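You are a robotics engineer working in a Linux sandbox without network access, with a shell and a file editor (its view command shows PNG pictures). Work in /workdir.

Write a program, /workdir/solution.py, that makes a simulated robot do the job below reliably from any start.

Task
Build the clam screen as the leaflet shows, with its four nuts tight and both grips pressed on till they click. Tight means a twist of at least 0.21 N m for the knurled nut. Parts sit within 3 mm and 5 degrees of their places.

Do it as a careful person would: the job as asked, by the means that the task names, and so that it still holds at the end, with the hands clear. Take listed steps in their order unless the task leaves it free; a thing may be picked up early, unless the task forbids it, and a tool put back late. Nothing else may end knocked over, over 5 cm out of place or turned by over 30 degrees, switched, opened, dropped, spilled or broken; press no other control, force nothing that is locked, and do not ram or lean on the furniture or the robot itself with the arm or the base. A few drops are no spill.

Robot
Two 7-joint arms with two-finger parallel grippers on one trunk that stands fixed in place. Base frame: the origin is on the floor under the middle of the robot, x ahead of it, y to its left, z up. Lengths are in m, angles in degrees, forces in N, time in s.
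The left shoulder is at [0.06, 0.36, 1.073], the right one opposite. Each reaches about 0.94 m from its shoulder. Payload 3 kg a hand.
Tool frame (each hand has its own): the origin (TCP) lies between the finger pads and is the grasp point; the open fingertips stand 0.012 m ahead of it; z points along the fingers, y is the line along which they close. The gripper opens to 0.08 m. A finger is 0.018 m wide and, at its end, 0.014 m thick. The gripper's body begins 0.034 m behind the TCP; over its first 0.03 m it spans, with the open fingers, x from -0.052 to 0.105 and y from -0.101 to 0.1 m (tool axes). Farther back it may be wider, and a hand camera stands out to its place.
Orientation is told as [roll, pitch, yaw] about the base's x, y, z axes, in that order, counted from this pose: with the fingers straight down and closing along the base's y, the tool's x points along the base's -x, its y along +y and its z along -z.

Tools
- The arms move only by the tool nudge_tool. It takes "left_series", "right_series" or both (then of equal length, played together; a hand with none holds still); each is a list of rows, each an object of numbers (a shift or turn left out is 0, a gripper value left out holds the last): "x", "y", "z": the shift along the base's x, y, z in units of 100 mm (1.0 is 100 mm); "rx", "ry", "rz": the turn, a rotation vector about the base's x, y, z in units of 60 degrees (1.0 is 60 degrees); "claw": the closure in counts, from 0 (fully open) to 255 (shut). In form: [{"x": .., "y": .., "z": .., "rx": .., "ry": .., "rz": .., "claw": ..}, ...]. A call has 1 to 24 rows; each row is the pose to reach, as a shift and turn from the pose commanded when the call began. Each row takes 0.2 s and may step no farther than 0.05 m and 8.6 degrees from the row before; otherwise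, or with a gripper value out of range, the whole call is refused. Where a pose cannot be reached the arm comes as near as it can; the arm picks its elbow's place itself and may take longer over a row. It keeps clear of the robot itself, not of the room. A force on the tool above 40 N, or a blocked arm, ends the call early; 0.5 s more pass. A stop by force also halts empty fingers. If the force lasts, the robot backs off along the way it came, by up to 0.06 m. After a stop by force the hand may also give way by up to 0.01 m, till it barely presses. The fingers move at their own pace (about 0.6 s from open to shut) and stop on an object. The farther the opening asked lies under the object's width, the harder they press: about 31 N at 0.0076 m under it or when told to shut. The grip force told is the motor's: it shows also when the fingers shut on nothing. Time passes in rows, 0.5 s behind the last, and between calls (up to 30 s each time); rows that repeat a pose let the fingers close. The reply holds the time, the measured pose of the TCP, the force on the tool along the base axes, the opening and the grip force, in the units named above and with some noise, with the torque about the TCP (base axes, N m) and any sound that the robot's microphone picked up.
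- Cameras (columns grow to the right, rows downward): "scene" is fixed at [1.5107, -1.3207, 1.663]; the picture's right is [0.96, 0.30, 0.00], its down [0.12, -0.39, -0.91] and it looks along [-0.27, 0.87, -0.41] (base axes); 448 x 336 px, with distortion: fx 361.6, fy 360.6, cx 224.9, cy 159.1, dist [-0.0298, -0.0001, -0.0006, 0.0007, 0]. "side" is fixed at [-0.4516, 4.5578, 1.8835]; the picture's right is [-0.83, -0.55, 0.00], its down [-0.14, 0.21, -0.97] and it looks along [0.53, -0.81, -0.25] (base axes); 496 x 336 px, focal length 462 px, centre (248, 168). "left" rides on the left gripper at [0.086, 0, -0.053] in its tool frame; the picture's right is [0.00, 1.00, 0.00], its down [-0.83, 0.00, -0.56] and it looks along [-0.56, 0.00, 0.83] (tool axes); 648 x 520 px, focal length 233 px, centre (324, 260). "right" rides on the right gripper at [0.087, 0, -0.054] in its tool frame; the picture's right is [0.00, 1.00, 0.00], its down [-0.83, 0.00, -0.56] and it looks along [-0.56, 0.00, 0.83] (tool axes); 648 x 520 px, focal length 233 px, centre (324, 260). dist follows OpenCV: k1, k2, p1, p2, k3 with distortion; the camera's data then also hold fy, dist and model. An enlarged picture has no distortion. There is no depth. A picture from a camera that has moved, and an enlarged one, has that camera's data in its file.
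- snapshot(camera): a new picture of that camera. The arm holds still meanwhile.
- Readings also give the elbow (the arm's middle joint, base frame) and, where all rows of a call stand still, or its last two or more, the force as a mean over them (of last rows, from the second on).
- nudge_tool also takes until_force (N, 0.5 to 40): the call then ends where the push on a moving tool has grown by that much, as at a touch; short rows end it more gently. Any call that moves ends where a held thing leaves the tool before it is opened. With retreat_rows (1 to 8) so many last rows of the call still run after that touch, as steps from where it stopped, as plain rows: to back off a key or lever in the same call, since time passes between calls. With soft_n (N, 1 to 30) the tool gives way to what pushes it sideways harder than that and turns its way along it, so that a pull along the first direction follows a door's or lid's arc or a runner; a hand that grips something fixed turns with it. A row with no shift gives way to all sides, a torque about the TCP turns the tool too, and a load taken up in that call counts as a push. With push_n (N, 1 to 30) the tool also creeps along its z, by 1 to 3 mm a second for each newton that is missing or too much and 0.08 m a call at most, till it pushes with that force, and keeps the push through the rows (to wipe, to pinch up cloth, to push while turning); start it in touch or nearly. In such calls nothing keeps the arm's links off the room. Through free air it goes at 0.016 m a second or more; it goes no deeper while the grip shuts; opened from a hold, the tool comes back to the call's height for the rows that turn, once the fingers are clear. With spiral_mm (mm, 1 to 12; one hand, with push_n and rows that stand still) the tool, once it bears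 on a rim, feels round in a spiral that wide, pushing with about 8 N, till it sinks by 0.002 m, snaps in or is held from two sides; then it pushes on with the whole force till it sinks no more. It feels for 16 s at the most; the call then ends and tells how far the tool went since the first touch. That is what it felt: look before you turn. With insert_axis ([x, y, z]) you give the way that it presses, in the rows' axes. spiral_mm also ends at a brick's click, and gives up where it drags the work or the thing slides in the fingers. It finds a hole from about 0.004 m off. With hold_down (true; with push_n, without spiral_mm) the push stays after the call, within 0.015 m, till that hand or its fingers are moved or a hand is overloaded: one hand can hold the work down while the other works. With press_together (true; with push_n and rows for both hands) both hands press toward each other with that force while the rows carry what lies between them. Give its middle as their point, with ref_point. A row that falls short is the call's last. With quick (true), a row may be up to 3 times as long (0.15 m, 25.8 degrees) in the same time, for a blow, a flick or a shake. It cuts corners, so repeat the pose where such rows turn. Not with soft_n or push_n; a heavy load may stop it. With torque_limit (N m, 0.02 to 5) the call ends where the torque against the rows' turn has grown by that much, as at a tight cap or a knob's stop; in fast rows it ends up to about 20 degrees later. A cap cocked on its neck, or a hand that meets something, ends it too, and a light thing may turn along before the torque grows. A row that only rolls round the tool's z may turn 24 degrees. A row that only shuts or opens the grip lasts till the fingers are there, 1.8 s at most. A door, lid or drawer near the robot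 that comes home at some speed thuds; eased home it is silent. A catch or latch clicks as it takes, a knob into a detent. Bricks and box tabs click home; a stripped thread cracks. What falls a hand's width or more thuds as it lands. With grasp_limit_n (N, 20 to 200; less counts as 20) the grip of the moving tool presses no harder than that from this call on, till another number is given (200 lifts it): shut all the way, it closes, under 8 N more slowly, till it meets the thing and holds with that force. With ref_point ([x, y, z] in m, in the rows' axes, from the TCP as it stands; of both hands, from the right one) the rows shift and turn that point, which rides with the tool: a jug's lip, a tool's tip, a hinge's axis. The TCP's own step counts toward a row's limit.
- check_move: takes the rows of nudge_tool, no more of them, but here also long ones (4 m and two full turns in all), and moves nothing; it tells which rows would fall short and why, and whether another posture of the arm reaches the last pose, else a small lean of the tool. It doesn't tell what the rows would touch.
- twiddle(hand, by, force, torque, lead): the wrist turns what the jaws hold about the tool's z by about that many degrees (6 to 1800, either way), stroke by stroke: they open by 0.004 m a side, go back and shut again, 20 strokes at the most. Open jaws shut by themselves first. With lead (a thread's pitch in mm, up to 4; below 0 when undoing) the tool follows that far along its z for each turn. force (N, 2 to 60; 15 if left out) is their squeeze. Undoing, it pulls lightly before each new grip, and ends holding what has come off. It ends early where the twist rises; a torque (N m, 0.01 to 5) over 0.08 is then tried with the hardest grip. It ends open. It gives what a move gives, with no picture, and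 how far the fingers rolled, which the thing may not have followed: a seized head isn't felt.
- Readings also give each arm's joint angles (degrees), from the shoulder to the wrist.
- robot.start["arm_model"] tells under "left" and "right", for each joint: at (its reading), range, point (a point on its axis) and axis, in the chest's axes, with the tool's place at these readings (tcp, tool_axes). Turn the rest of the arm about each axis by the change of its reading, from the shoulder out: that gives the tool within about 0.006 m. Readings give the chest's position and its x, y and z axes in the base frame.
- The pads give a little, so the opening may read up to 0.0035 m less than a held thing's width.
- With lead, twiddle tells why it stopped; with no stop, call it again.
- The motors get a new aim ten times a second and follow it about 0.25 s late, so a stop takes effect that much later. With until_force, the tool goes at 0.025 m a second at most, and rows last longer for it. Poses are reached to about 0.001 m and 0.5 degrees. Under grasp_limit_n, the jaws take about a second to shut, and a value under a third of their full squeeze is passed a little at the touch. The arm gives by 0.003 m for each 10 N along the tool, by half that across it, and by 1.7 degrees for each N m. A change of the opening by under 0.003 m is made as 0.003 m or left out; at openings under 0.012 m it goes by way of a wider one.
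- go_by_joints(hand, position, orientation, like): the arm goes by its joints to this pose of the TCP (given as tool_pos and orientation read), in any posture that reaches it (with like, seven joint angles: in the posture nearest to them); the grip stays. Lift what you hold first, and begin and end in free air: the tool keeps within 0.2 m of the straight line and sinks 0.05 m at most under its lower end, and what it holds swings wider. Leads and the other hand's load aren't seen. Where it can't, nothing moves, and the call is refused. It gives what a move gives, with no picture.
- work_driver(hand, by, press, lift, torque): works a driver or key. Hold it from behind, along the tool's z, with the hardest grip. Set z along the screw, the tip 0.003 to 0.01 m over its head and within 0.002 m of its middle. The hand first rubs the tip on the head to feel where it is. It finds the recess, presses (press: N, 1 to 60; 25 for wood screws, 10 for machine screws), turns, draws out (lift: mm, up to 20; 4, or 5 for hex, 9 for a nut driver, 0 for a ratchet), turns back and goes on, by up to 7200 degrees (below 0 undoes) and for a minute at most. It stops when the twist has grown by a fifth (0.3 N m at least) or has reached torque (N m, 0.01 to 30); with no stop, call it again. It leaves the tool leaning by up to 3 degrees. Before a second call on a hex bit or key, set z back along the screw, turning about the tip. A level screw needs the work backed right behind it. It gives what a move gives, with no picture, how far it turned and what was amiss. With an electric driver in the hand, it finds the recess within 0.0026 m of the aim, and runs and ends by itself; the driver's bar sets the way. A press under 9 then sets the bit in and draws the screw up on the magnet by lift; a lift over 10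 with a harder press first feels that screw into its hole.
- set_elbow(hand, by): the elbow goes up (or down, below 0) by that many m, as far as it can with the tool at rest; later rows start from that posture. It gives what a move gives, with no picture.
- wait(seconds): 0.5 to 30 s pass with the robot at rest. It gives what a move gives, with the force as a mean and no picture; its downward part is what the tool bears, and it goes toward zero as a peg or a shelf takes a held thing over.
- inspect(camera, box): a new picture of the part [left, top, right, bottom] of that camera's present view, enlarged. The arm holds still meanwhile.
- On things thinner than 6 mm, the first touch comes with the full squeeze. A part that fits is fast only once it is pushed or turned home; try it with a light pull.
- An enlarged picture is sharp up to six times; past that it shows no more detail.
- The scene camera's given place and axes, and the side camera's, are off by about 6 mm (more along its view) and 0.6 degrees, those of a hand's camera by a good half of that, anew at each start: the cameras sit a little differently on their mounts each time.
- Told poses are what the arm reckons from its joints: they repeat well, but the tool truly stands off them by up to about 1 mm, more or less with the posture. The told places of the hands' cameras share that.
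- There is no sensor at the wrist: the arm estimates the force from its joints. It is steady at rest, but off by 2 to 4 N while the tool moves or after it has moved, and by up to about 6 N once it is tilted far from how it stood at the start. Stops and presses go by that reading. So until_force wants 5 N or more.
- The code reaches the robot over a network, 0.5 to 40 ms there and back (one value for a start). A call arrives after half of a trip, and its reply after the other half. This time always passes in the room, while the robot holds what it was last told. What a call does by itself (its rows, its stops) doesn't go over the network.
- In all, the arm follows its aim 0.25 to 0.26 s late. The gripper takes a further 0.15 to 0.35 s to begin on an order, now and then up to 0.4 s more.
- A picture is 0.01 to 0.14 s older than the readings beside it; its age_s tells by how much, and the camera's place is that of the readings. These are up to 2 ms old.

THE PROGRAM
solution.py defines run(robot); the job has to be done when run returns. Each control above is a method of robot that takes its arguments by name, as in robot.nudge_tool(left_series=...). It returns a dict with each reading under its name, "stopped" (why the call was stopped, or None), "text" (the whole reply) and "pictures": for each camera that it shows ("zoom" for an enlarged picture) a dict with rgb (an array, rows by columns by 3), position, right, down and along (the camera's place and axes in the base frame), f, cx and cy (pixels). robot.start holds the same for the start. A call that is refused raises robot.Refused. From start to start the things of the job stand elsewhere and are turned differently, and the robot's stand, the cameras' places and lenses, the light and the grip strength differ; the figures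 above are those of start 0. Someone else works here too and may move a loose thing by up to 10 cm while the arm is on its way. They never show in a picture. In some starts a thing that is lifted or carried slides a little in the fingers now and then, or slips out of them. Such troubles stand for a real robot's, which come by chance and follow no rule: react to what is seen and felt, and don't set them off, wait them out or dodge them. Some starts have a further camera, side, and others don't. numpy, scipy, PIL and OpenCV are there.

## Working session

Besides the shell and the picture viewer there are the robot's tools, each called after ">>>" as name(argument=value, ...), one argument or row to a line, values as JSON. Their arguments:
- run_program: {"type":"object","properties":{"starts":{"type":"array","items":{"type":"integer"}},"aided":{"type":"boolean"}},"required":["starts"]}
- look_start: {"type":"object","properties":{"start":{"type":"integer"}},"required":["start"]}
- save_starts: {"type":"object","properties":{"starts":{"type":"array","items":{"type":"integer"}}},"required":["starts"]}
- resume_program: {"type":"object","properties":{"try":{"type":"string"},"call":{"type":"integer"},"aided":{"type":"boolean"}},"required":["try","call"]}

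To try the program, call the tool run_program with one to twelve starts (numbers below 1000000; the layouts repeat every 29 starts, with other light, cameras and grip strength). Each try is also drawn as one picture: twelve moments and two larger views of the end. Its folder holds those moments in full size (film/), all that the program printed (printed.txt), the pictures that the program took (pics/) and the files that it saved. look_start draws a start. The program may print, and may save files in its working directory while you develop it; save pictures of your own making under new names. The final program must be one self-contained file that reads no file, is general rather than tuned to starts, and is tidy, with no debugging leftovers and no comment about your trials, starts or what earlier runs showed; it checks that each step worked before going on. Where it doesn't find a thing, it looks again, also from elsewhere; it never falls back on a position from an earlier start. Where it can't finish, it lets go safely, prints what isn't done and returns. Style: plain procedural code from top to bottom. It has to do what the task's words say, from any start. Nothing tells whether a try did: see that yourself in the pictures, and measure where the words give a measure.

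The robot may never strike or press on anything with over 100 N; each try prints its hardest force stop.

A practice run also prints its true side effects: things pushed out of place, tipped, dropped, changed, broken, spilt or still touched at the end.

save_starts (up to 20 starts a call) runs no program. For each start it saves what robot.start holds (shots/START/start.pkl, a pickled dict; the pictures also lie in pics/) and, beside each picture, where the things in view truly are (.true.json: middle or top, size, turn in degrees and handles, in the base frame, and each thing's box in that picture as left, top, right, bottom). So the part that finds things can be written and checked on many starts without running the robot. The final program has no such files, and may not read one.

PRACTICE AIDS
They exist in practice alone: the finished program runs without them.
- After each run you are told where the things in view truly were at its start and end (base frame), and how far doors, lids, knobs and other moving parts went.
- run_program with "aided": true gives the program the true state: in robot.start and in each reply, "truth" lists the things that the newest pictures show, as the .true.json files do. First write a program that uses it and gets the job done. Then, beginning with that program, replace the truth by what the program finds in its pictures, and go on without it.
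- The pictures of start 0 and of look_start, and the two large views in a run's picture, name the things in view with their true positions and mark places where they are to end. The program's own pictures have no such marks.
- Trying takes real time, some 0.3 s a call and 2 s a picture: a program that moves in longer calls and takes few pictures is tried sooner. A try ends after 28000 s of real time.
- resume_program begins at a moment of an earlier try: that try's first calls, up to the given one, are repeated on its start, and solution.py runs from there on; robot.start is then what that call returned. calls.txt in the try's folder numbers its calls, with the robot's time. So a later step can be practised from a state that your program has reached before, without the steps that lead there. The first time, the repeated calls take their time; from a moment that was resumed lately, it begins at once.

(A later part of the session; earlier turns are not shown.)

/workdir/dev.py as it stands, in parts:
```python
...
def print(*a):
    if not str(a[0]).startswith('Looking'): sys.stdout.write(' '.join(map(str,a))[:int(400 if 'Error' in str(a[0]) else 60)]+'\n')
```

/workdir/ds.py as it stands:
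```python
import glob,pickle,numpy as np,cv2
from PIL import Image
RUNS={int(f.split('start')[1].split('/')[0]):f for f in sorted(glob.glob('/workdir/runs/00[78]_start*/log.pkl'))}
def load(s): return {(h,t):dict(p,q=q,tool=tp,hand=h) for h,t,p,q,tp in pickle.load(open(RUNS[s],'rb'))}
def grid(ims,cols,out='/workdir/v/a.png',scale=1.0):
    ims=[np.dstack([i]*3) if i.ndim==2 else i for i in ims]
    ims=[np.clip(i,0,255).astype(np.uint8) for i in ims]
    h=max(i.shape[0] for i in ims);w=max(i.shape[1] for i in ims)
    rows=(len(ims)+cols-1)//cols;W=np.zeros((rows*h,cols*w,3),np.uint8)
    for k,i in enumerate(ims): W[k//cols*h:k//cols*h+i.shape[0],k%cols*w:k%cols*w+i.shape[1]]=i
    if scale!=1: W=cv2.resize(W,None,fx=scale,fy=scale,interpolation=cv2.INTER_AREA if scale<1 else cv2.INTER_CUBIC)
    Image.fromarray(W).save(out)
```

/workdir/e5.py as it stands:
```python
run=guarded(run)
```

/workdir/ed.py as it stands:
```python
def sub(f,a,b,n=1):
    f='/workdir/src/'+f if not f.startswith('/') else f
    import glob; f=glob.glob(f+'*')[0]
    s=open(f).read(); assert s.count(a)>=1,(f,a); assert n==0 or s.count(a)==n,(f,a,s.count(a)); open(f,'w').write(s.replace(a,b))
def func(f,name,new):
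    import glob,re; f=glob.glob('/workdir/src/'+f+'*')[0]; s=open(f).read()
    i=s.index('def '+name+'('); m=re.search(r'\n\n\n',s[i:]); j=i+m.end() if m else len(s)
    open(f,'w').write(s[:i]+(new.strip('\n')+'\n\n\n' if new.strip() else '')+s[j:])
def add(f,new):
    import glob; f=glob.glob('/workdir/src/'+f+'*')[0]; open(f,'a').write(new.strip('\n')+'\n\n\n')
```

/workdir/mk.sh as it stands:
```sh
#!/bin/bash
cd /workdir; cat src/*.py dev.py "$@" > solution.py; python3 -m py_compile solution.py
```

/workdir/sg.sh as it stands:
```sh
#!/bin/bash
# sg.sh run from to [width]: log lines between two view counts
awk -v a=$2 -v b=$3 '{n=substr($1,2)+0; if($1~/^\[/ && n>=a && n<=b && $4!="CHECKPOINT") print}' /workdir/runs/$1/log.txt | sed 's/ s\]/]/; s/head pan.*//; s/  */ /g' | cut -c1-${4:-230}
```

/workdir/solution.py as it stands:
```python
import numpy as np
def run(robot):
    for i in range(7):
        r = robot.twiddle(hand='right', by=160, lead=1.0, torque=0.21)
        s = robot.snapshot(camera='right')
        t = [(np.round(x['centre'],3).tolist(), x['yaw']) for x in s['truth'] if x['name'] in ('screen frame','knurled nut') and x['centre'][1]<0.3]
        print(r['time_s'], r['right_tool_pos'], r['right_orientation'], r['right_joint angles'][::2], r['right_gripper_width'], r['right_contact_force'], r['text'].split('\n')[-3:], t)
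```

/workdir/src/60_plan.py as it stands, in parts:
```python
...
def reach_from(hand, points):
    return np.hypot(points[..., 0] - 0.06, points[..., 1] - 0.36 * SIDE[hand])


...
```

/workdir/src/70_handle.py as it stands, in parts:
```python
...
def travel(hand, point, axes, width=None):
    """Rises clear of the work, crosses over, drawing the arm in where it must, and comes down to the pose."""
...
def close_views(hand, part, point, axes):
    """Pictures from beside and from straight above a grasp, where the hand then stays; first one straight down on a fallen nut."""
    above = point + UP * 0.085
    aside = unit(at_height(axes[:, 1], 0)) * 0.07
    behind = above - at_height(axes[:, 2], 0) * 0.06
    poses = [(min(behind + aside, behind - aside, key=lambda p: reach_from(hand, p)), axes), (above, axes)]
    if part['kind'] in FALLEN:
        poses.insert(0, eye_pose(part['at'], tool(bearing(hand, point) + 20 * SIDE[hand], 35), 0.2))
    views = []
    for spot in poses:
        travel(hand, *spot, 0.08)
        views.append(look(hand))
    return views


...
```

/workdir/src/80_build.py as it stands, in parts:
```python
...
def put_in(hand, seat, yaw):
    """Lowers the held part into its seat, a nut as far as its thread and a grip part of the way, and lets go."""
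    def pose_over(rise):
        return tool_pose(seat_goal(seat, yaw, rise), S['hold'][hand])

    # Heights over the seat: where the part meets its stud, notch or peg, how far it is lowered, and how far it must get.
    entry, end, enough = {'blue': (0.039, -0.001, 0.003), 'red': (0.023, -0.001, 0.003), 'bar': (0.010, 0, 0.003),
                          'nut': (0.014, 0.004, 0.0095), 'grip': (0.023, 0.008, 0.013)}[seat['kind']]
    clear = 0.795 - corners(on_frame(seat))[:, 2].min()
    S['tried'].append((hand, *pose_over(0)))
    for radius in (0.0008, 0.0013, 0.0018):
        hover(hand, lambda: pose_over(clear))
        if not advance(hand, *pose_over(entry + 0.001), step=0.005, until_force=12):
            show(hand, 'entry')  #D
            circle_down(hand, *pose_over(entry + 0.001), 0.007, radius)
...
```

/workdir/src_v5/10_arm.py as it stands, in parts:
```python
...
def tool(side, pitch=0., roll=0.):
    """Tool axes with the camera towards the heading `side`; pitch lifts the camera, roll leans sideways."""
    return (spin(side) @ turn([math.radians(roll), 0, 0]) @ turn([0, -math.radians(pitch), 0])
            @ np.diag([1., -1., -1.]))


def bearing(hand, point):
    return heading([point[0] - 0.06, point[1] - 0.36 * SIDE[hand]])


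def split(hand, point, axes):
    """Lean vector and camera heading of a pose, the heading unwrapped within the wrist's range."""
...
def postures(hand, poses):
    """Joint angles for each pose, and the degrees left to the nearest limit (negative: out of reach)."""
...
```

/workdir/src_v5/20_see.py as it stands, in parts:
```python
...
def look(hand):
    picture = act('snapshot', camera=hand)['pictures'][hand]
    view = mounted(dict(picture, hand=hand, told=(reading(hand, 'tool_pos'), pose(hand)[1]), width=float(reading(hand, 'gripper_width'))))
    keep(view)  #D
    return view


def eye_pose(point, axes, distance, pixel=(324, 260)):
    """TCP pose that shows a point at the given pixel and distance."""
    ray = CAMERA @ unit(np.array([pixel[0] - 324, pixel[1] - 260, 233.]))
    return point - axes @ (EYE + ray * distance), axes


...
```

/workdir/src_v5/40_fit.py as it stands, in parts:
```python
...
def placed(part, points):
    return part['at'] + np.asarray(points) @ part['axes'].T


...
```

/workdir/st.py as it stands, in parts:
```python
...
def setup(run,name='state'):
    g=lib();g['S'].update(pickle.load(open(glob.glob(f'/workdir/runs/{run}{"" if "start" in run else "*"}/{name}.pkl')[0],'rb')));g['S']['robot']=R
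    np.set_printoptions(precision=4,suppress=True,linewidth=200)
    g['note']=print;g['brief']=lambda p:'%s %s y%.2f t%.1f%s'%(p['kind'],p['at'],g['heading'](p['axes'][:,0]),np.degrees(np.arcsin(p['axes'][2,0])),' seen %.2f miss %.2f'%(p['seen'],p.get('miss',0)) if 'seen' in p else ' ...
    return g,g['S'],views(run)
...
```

View /workdir/v/a.png

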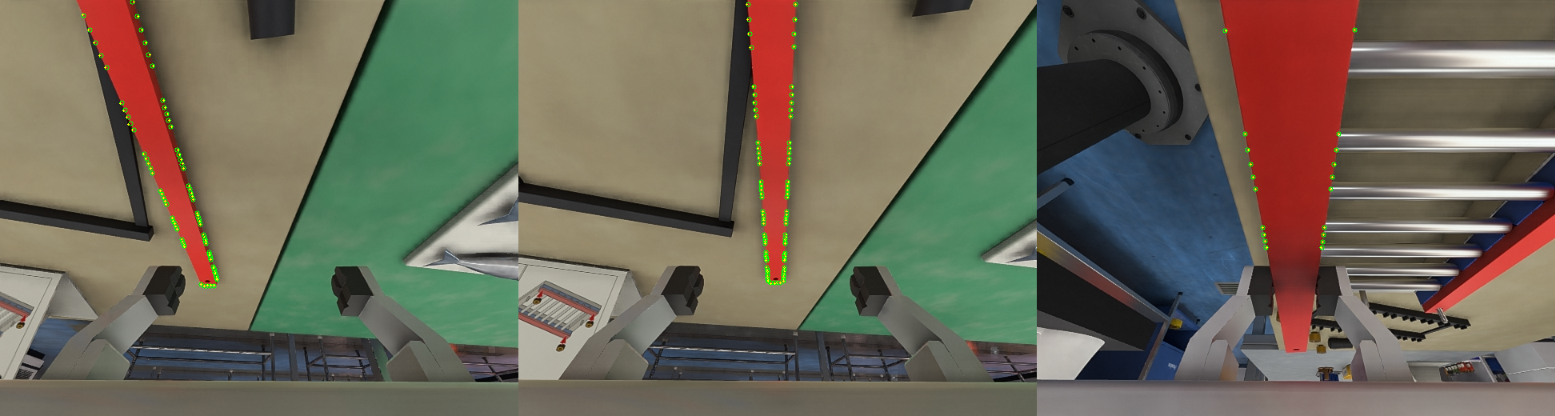

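```bash
cd /workdir; cat > p5.py <<'XEOF'
from ed import *
sub('70','''    """Pictures from beside and from straight above a grasp, where the hand then stays; first one straight down on a fallen nut."""''',
'''    """Pictures from beside and from above a grasp, where the hand then stays.

    A fallen nut, and the near end of a strip, are first seen from straight above.
    """''')
sub('70',"""    if part['kind'] in FALLEN:
        poses.insert(0, eye_pose(part['at'], tool(bearing(hand, point) + 20 * SIDE[hand], 35), 0.2))
""","""    if part['kind'] in ('blue', 'red', *FALLEN):
        ends = placed(part, np.outer((1, -1), (0.1 * (part['kind'] not in FALLEN), 0, 0)))
        mark = ends[reach_from(hand, ends).argmin()]
        poses.insert(0, eye_pose(mark, tool(bearing(hand, mark) + 20 * SIDE[hand], 35), 0.2))
""")
XEOF
python3 p5.py; python3 lg.py 028_start28 700; ./sg.sh 028_start28 45 54 200 | grep -v "carried\|frame frame"; python3 lg.py 028_start5 900; ./sg.sh 028_start5 83 92 230 | grep -v "carried\|frame frame\|lie"
```

```text
28 |sh@18 |sh@20 |sh@22 |sh@24 |sh@26 |DRAG |UP@32 |Rbl@36  |Lbl@41  |Rba@46 3.4 3.4 3.3 <<a bar does not go into its seat put_in < fil@54 c221>> |Rba@58  |Rba@63  |Rba@68  |Rba@73  |Rba@78  |Rba@83  |Rba@88  |Lre@93  |Lre@98  |Rnu@103 5.8 tw tw T |Rnu@108 6.5 tw tw T |Lnu@113 5.8 tw tw tw T |Lnu@118 6.0 tw tw tw T |Lgr@123 8.3 t-0.1 !heard: snap! p-1.4 |Rgr@129 9.1 t0.4 !heard: snap! p-1.0 END 1769s
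[45 c173 334s] held blue [ 0.54 -0.058 0.8024] y-91.17 t-0.1 seen 0.72 miss 0.61 shift [0.03 0.04 0.65] [0. 0.05 0.02]
[45 c175 337s] entry l [ 0.5427 -0.0075 0.7956] off [-0.2 0.4 0.1] F [-0.8, 0.3, -1.7] T [0.01, -0.01, 0.25] w 0.0218 38.3 
[45 c177 343s] felt 33.0 [-3.4 2.2 -0.7] False
[45 c178 346s] down -0.4 [-2.4 2.5 -0.8] False
[46 c181 348s] seated blue 1 1.00 0.5
[46 c181 348s] plan 1.727 right bar [ 0.6219 -0.3667 0.7395] y85.56 t-0.6 seen 0.89 miss 0.91 bar [ 0.6234 -0.1599 0.752 ] y-1.70 t0.0 [-1. 0. 0.]
[48 c187 360s] take right bar [ 0.6219 -0.3667 0.7395] y85.56 t-0.6 seen 0.89 miss 0.91 -> bar [ 0.6212 -0.3667 0.739 ] y85.79 t0.3 seen 1.00 miss 0.56 E1,-0,-1 y0 t90 hold [-0.008 0. 0.006] 0.026 1.7
[48 c190 365s] gripped r [ 0.6196 -0.3747 0.7455] off [-1. 0. 0.6] F [-1.8, 1.7, 0.3] T [-0.16, -0.17, 0.09] w 0.0113 38 
[50 c197 375s] entry r [ 0.614 -0.1585 0.7701] off [-0.8 0. 1.1] F [-1.4, 0.4, -0.7] T [-0.01, -0.06, 0.09] w 0.0111 37.9 
[50 c199 381s] felt 5.2 [-2.2 -1.2 2.1] False
[50 c200 382s] down 3.4 [-1.9 -2.1 5.1] False
[52 c207 391s] entry r [ 0.6136 -0.1588 0.7695] off [-0.9 -0.2 0.5] F [-2.3, -0.4, -1.6] T [0.0, -0.26, 0.06] w 0.0111 37.5 
[52 c209 397s] felt 4.6 [-2.1 0.2 1. ] False
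[52 c210 398s] down 3.4 [-1. 0.5 2.2] False
[54 c217 407s] entry r [ 0.6138 -0.1587 0.7695] off [-0.7 0. 0.5] F [-1.6, -0.6, -1.6] T [0.02, -0.16, 0.1] w 0.0111 37.5 
[54 c219 413s] felt 4.6 [-2.7 -1.5 -0.1] False
[54 c220 414s] down 3.3 [-2.8 -0.9 4.6] False
[54 c221 418s] TROUBLE a bar does not go into its seat put_in < fill < build
[54 c224 426s] set r [ 0.6198 -0.3755 0.7474] off [0. 0. 0.] F [-3.2, 3.2, 1.5] T [-0.57, -0.36, 0.16] w 0.0111 37.6 stopped in row 10 (right hand): the force on the tool changed by as much as was ask
5 |sh@18 |sh@20 |sh@22 |sh@24 |sh@26 |DRAG |Lbl@32  |Lbl@37  |Rba@42  |Rba@47  |Rba@52  |Rba@57  |Rba@62  |Rba@67  |Rba@72 3.1  |Lre@79  |Lre@84 <<a clamp strip is not where it was seen take @86 c339>> |Lre@90  |Lnu@95 6.5 tw tw tw T |Rnu@100 6.1 tw tw tw T |Rnu@105 6.1 tw tw tw T |Lnu@110 6.6 tw tw tw T |Lgr@115 8.1 t0.5 !heard: snap! p-0.8 |Rgr@121 7.5 t-0.3 !heard: snap! p-1.2 END 1734s
[83 c327 584s] held red [ 0.7365 -0.0088 0.7988] y89.70 t0.3 seen 1.00 miss 0.04 shift [ 0.02 -0.35 1.07] [-0. 0.41 0.14]
[83 c329 587s] entry l [0.7373 0.0418 0.7927] off [-0.7 0.6 -0.5] F [-0.4, -2.8, 0.4] T [0.36, 0.1, 0.01] w 0.0215 27.3 
[83 c331 593s] felt 16.7 [-2.4 -0.8 -0.7] False
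[83 c332 595s] down -0.2 [ 0.3 -2.1 1. ] False
[84 c335 598s] seated red 1 1.00 0.0
[84 c335 598s] plan 2.094 left red [0.7404 0.4546 0.7289] y158.36 t-2.6 seen 0.97 miss 0.40 red [ 0.5678 -0.0089 0.7605] y89.99 t0.0 [-1. -2. 0.]
[86 c339 602s] take left red [0.7404 0.4546 0.7289] y158.36 t-2.6 seen 0.97 miss 0.40 -> red [0.7404 0.4546 0.7289] y158.36 t-2.6 seen 0.00 miss 0.09 X hold [-0.05 0. 0.009] 0.036 2.091
[86 c339 602s] TROUBLE a clamp strip is not where it was seen take < fill < build
[90 c350 622s] seated red 4 0.00 0.0
[90 c350 622s] stock frame [ 0.6525 -0.0096 0.7299] y89.91 t-0.1 seen 0.95 miss 0.71 re nu nu nu nu gr gr ['E-1,-1,0 y0 t0', 'X', 'X', 'E-1,1,0 t0', 'E-1,2,0 t0', 'E-0,1,-1 y-69 t88', 'E-1,1,0 y-1 t88']
[90 c350 622s] plan 3.189 left red [0.7111 0.496 0.724 ] y156.94 t0.1 seen 0.98 miss 0.32 red [ 0.5675 -0.0094 0.7604] y89.91 t-0.1 [-3. -7. 0.]
[92 c355 640s] take left red [0.7111 0.496 0.724 ] y156.94 t0.1 seen 0.98 miss 0.32 -> red [0.7106 0.4949 0.7244] y156.89 t0.1 seen 1.00 miss 0.09 E-1,0,-0 y0 t0 hold [-0.0803 0. 0.0215] 0.036 3.161
[92 c358 645s] gripped l [0.6348 0.527 0.7349] off [ 0. -0.3 0.3] F [0.2, -1.0, 0.6] T [-0.25, -0.11, 0.2] w 0.0215 27.1 
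```

```bash
cd /workdir; cat > dn.py <<'EOF'
import re,glob,sys,numpy as np,collections
D=collections.defaultdict(list);A=collections.defaultdict(list)
for pat in sys.argv[1:]:
  for f in sorted(glob.glob('runs/%s*/log.txt'%pat)):
    k=None
    for l in open(f):
        w=l.split()
        if len(w)>6 and w[3]=='plan': k=w[6]
        if len(w)>4 and w[3]=='down': D[k].append(float(w[4]))
        if len(w)>7 and w[3]=='seated' and w[5]=='1': A[w[4]].append((float(w[6]),float(w[7])))
for k,v in D.items(): v=np.sort(v); print(k,len(v),np.percentile(v,[0,10,50,90]).round(1),v[-12:])
for k,v in A.items(): v=np.array(v); print(k,len(v),'seen',np.sort(v[:,0])[:5],'aside',np.sort(v[:,1])[-8:])
EOF
python3 dn.py 022 025 028
```

```text
blue 70 [-1.4 -0.9 -0.5  0. ] [-0.1 -0.1 -0.1 -0.  -0.   0.   0.1  0.1  0.1  0.1  0.8  1.4]
bar 249 [-0.7 -0.2  0.3  1. ] [1.3 1.4 1.5 1.6 1.6 1.6 1.7 1.9 3.1 3.3 3.4 3.4]
red 77 [-1.2 -0.8 -0.3  1.4] [ 0.3  0.5  0.7  1.3  1.5  6.2 14.5 17.  17.1 22.3 22.4 22.6]
nut 143 [5.  5.6 6.  6.7] [ 7.   7.6  9.  17.8 17.9 17.9 18.5 19.3 19.3 19.6 26.  26.2]
grip 59 [7.3 7.6 8.1 8.8] [ 8.5  8.6  8.6  8.7  8.8  8.8  8.9  9.1 10.7 14.  24.2 24.9]
blue 70 seen [0.65 0.7  0.83 0.89 0.95] aside [1.1 1.1 1.2 1.3 1.4 1.5 1.5 1.7]
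bar 245 seen [0.7  0.71 0.74 0.77 0.78] aside [1.9 1.9 2.1 2.1 2.1 2.2 2.4 2.5]
red 70 seen [0.95 0.95 0.96 0.96 0.96] aside [ 1.8  1.8  1.8  1.9  1.9  2.   2.5 12.5]
```

```bash
cd /workdir; ./sg.sh 028_start28 49 63 200 | grep "carried\|frame frame\|down\|gripped\|take\|seated"| cut -c1-210;  ./sg.sh 028_start5 73 79 200 | grep "carried\|frame frame\|down\|gripped\|take\|felt"| cut -c1-210
```

```text
[49 c193 370s] carried bar E-0,-1,-4 y-10 t88 w 0.0111 37.8
[50 c195 372s] carried bar E0,-1,-4 y-10 t88 w 0.0111 38.1
[50 c195 372s] frame frame [ 0.6256 -0.0598 0.73 ] y88.35 t0.0 seen 0.99 miss 0.65 E0,-0,0 y-0 t0 [0.08 0.04 0.49]
[50 c200 382s] down 3.4 [-1.9 -2.1 5.1] False
[51 c203 386s] carried bar E1,-0,-3 y-1 t90 w 0.0111 38.4
[52 c205 388s] carried bar E1,-0,-4 y-1 t90 w 0.0111 37.6
[52 c205 388s] frame frame [ 0.625 -0.0598 0.73 ] y88.55 t0.0 seen 0.88 miss 0.85 E1,-0,0 y-1 t0 [0.09 0.04 0.5 ]
[52 c210 398s] down 3.4 [-1. 0.5 2.2] False
[53 c213 403s] carried bar E1,-0,-4 y-1 t90 w 0.0111 38.0
[54 c215 404s] carried bar E0,-0,-4 y-1 t90 w 0.0111 37.9
[54 c215 404s] frame frame [ 0.6251 -0.06 0.73 ] y88.49 t0.0 seen 0.99 miss 0.65 E1,-0,0 y-0 t0 [0.08 0.04 0.49]
[54 c220 414s] down 3.3 [-2.8 -0.9 4.6] False
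[58 c238 450s] seated bar 4 0.31 25.3
[60 c242 470s] take right bar [ 0.663 -0.3706 0.739 ] y85.65 t-0.4 seen 0.91 miss 1.12 -> bar [ 0.6626 -0.3696 0.7386] y85.57 t-0.0 seen 1.00 miss 0.35 E0,-0,-1 y-1 t90 hold [-0.008 0. 0.006] 0.026 1.
[60 c245 475s] gripped r [ 0.6621 -0.3777 0.7447] off [ 0.1 -0.2 0.1] F [-2.0, 2.0, 0.0] T [-0.34, -0.32, -0.05] w 0.0113 37.8 
[61 c248 480s] carried bar E0,-1,-1 y2 t90 w 0.0113 38.0
[62 c250 482s] carried bar E-1,-0,-1 y2 t90 w 0.0113 38.1
[62 c250 482s] frame frame [ 0.6262 -0.0601 0.73 ] y88.34 t0.0 seen 0.80 miss 0.75 E-0,0,0 y-0 t0 [0.1 0.04 0.48]
[62 c255 492s] down 0.7 [-2.9 0.9 1.7] False
[63 c258 495s] seated bar 1 0.96 1.2
[74 c286 517s] take right bar [ 0.9015 -0.3434 0.7385] y94.96 t-0.2 seen 0.96 miss 0.75 -> bar [ 0.9014 -0.3428 0.7393] y94.94 t-0.3 seen 0.85 miss 1.14 E1,-0,-1 y0 t90 hold [-0.008 -0. 0.006] 0.026 4
[74 c289 522s] gripped r [ 0.8994 -0.3347 0.7454] off [1. 0.3 0.6] F [-0.5, 0.5, -0.4] T [-0.15, 0.15, -0.19] w 0.0113 26.9 
[75 c293 530s] carried bar E-0,-1,-2 y0 t90 w 0.0113 26.5
[76 c295 531s] carried bar E0,0,-2 y0 t90 w 0.0113 27.2
[76 c295 531s] frame frame [ 0.6523 -0.0089 0.73 ] y90.06 t0.0 seen 0.74 miss 1.14 E-1,-0,0 y-0 t0 [0.09 0.04 0.52]
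[76 c299 541s] felt 4.8 [-1.6 -0.5 -0.3] False
[76 c300 542s] down 3.1 [-4.9 -2.3 3.3] False
[77 c303 546s] carried bar E-0,-1,-2 y1 t89 w 0.0113 26.9
[78 c305 548s] carried bar E-0,-0,-2 y1 t89 w 0.0113 27.1
[78 c305 548s] frame frame [ 0.6524 -0.0088 0.73 ] y90.05 t0.0 seen 0.74 miss 1.15 E-1,-0,0 y-0 t0 [0.09 0.04 0.51]
[78 c309 557s] felt 4.2 [-2.7 2. -0.6] False
[78 c310 558s] down 1.6 [1. 0.2 2.5] False
```

```bash
cd /workdir; cat > p6.py <<'XEOF'
from ed import *
sub('70',"""        poses.insert(0, eye_pose(mark, tool(bearing(hand, mark) + 20 * SIDE[hand], 35), 0.2))
    views = []
    for spot in poses:
        travel(hand, *spot, 0.08)
        views.append(look(hand))
    return views
""","""        overhead = [eye_pose(mark, tool(bearing(hand, mark) + 20 * SIDE[hand], pitch), 0.2) for pitch in (35, 15)]
        poses = [spot for spot, slack in zip(overhead, postures(hand, overhead)[1]) if slack > 15][:1] + poses
    views = []
    for spot in poses:
        travel(hand, *spot, 0.08)
        views.append(look(hand))
    return views
""")
sub('80',"'bar': (0.010, 0, 0.003),","'bar': (0.010, 0, 0.0045),")
XEOF
python3 p6.py; python3 - <<'EOF'
from st import *
g,S,V=setup('028_start131','bar')
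for h,ys in (('left',(-0.1,0.2,0.36,0.55)),('right',(-0.55,-0.3,0.1))):
  for y in ys:
    out=[]
    for x in (0.53,0.6,0.7,0.8,0.88):
        m=np.array([x,y,0.73]); o=[g['eye_pose'](m,g['tool'](g['bearing'](h,m)+20*g['SIDE'][h],p),0.2) for p in (35,15)]
        out.append(g['postures'](h,o)[1].round().tolist())
    print(h,y,out)
EOF
cp -r src src_v6; ./mk.sh e5.py; python3 -c "import ast;ast.parse(open('solution.py').read())"
```

```text
left -0.1 [[21.0, 53.0], [26.0, 57.0], [36.0, 47.0], [40.0, -86.0], [-43.0, -306.0]]
left 0.2 [[4.0, 27.0], [11.0, 40.0], [21.0, 53.0], [32.0, 53.0], [43.0, 25.0]]
left 0.36 [[1.0, 23.0], [8.0, 35.0], [19.0, 51.0], [30.0, 56.0], [40.0, 34.0]]
left 0.55 [[5.0, 29.0], [12.0, 42.0], [22.0, 54.0], [33.0, 52.0], [44.0, 20.0]]
right -0.55 [[5.0, 29.0], [12.0, 42.0], [22.0, 54.0], [33.0, 52.0], [44.0, 20.0]]
right -0.3 [[1.0, 24.0], [9.0, 36.0], [19.0, 52.0], [30.0, 55.0], [41.0, 32.0]]
right 0.1 [[21.0, 53.0], [26.0, 57.0], [36.0, 47.0], [40.0, -86.0], [-43.0, -306.0]]
```

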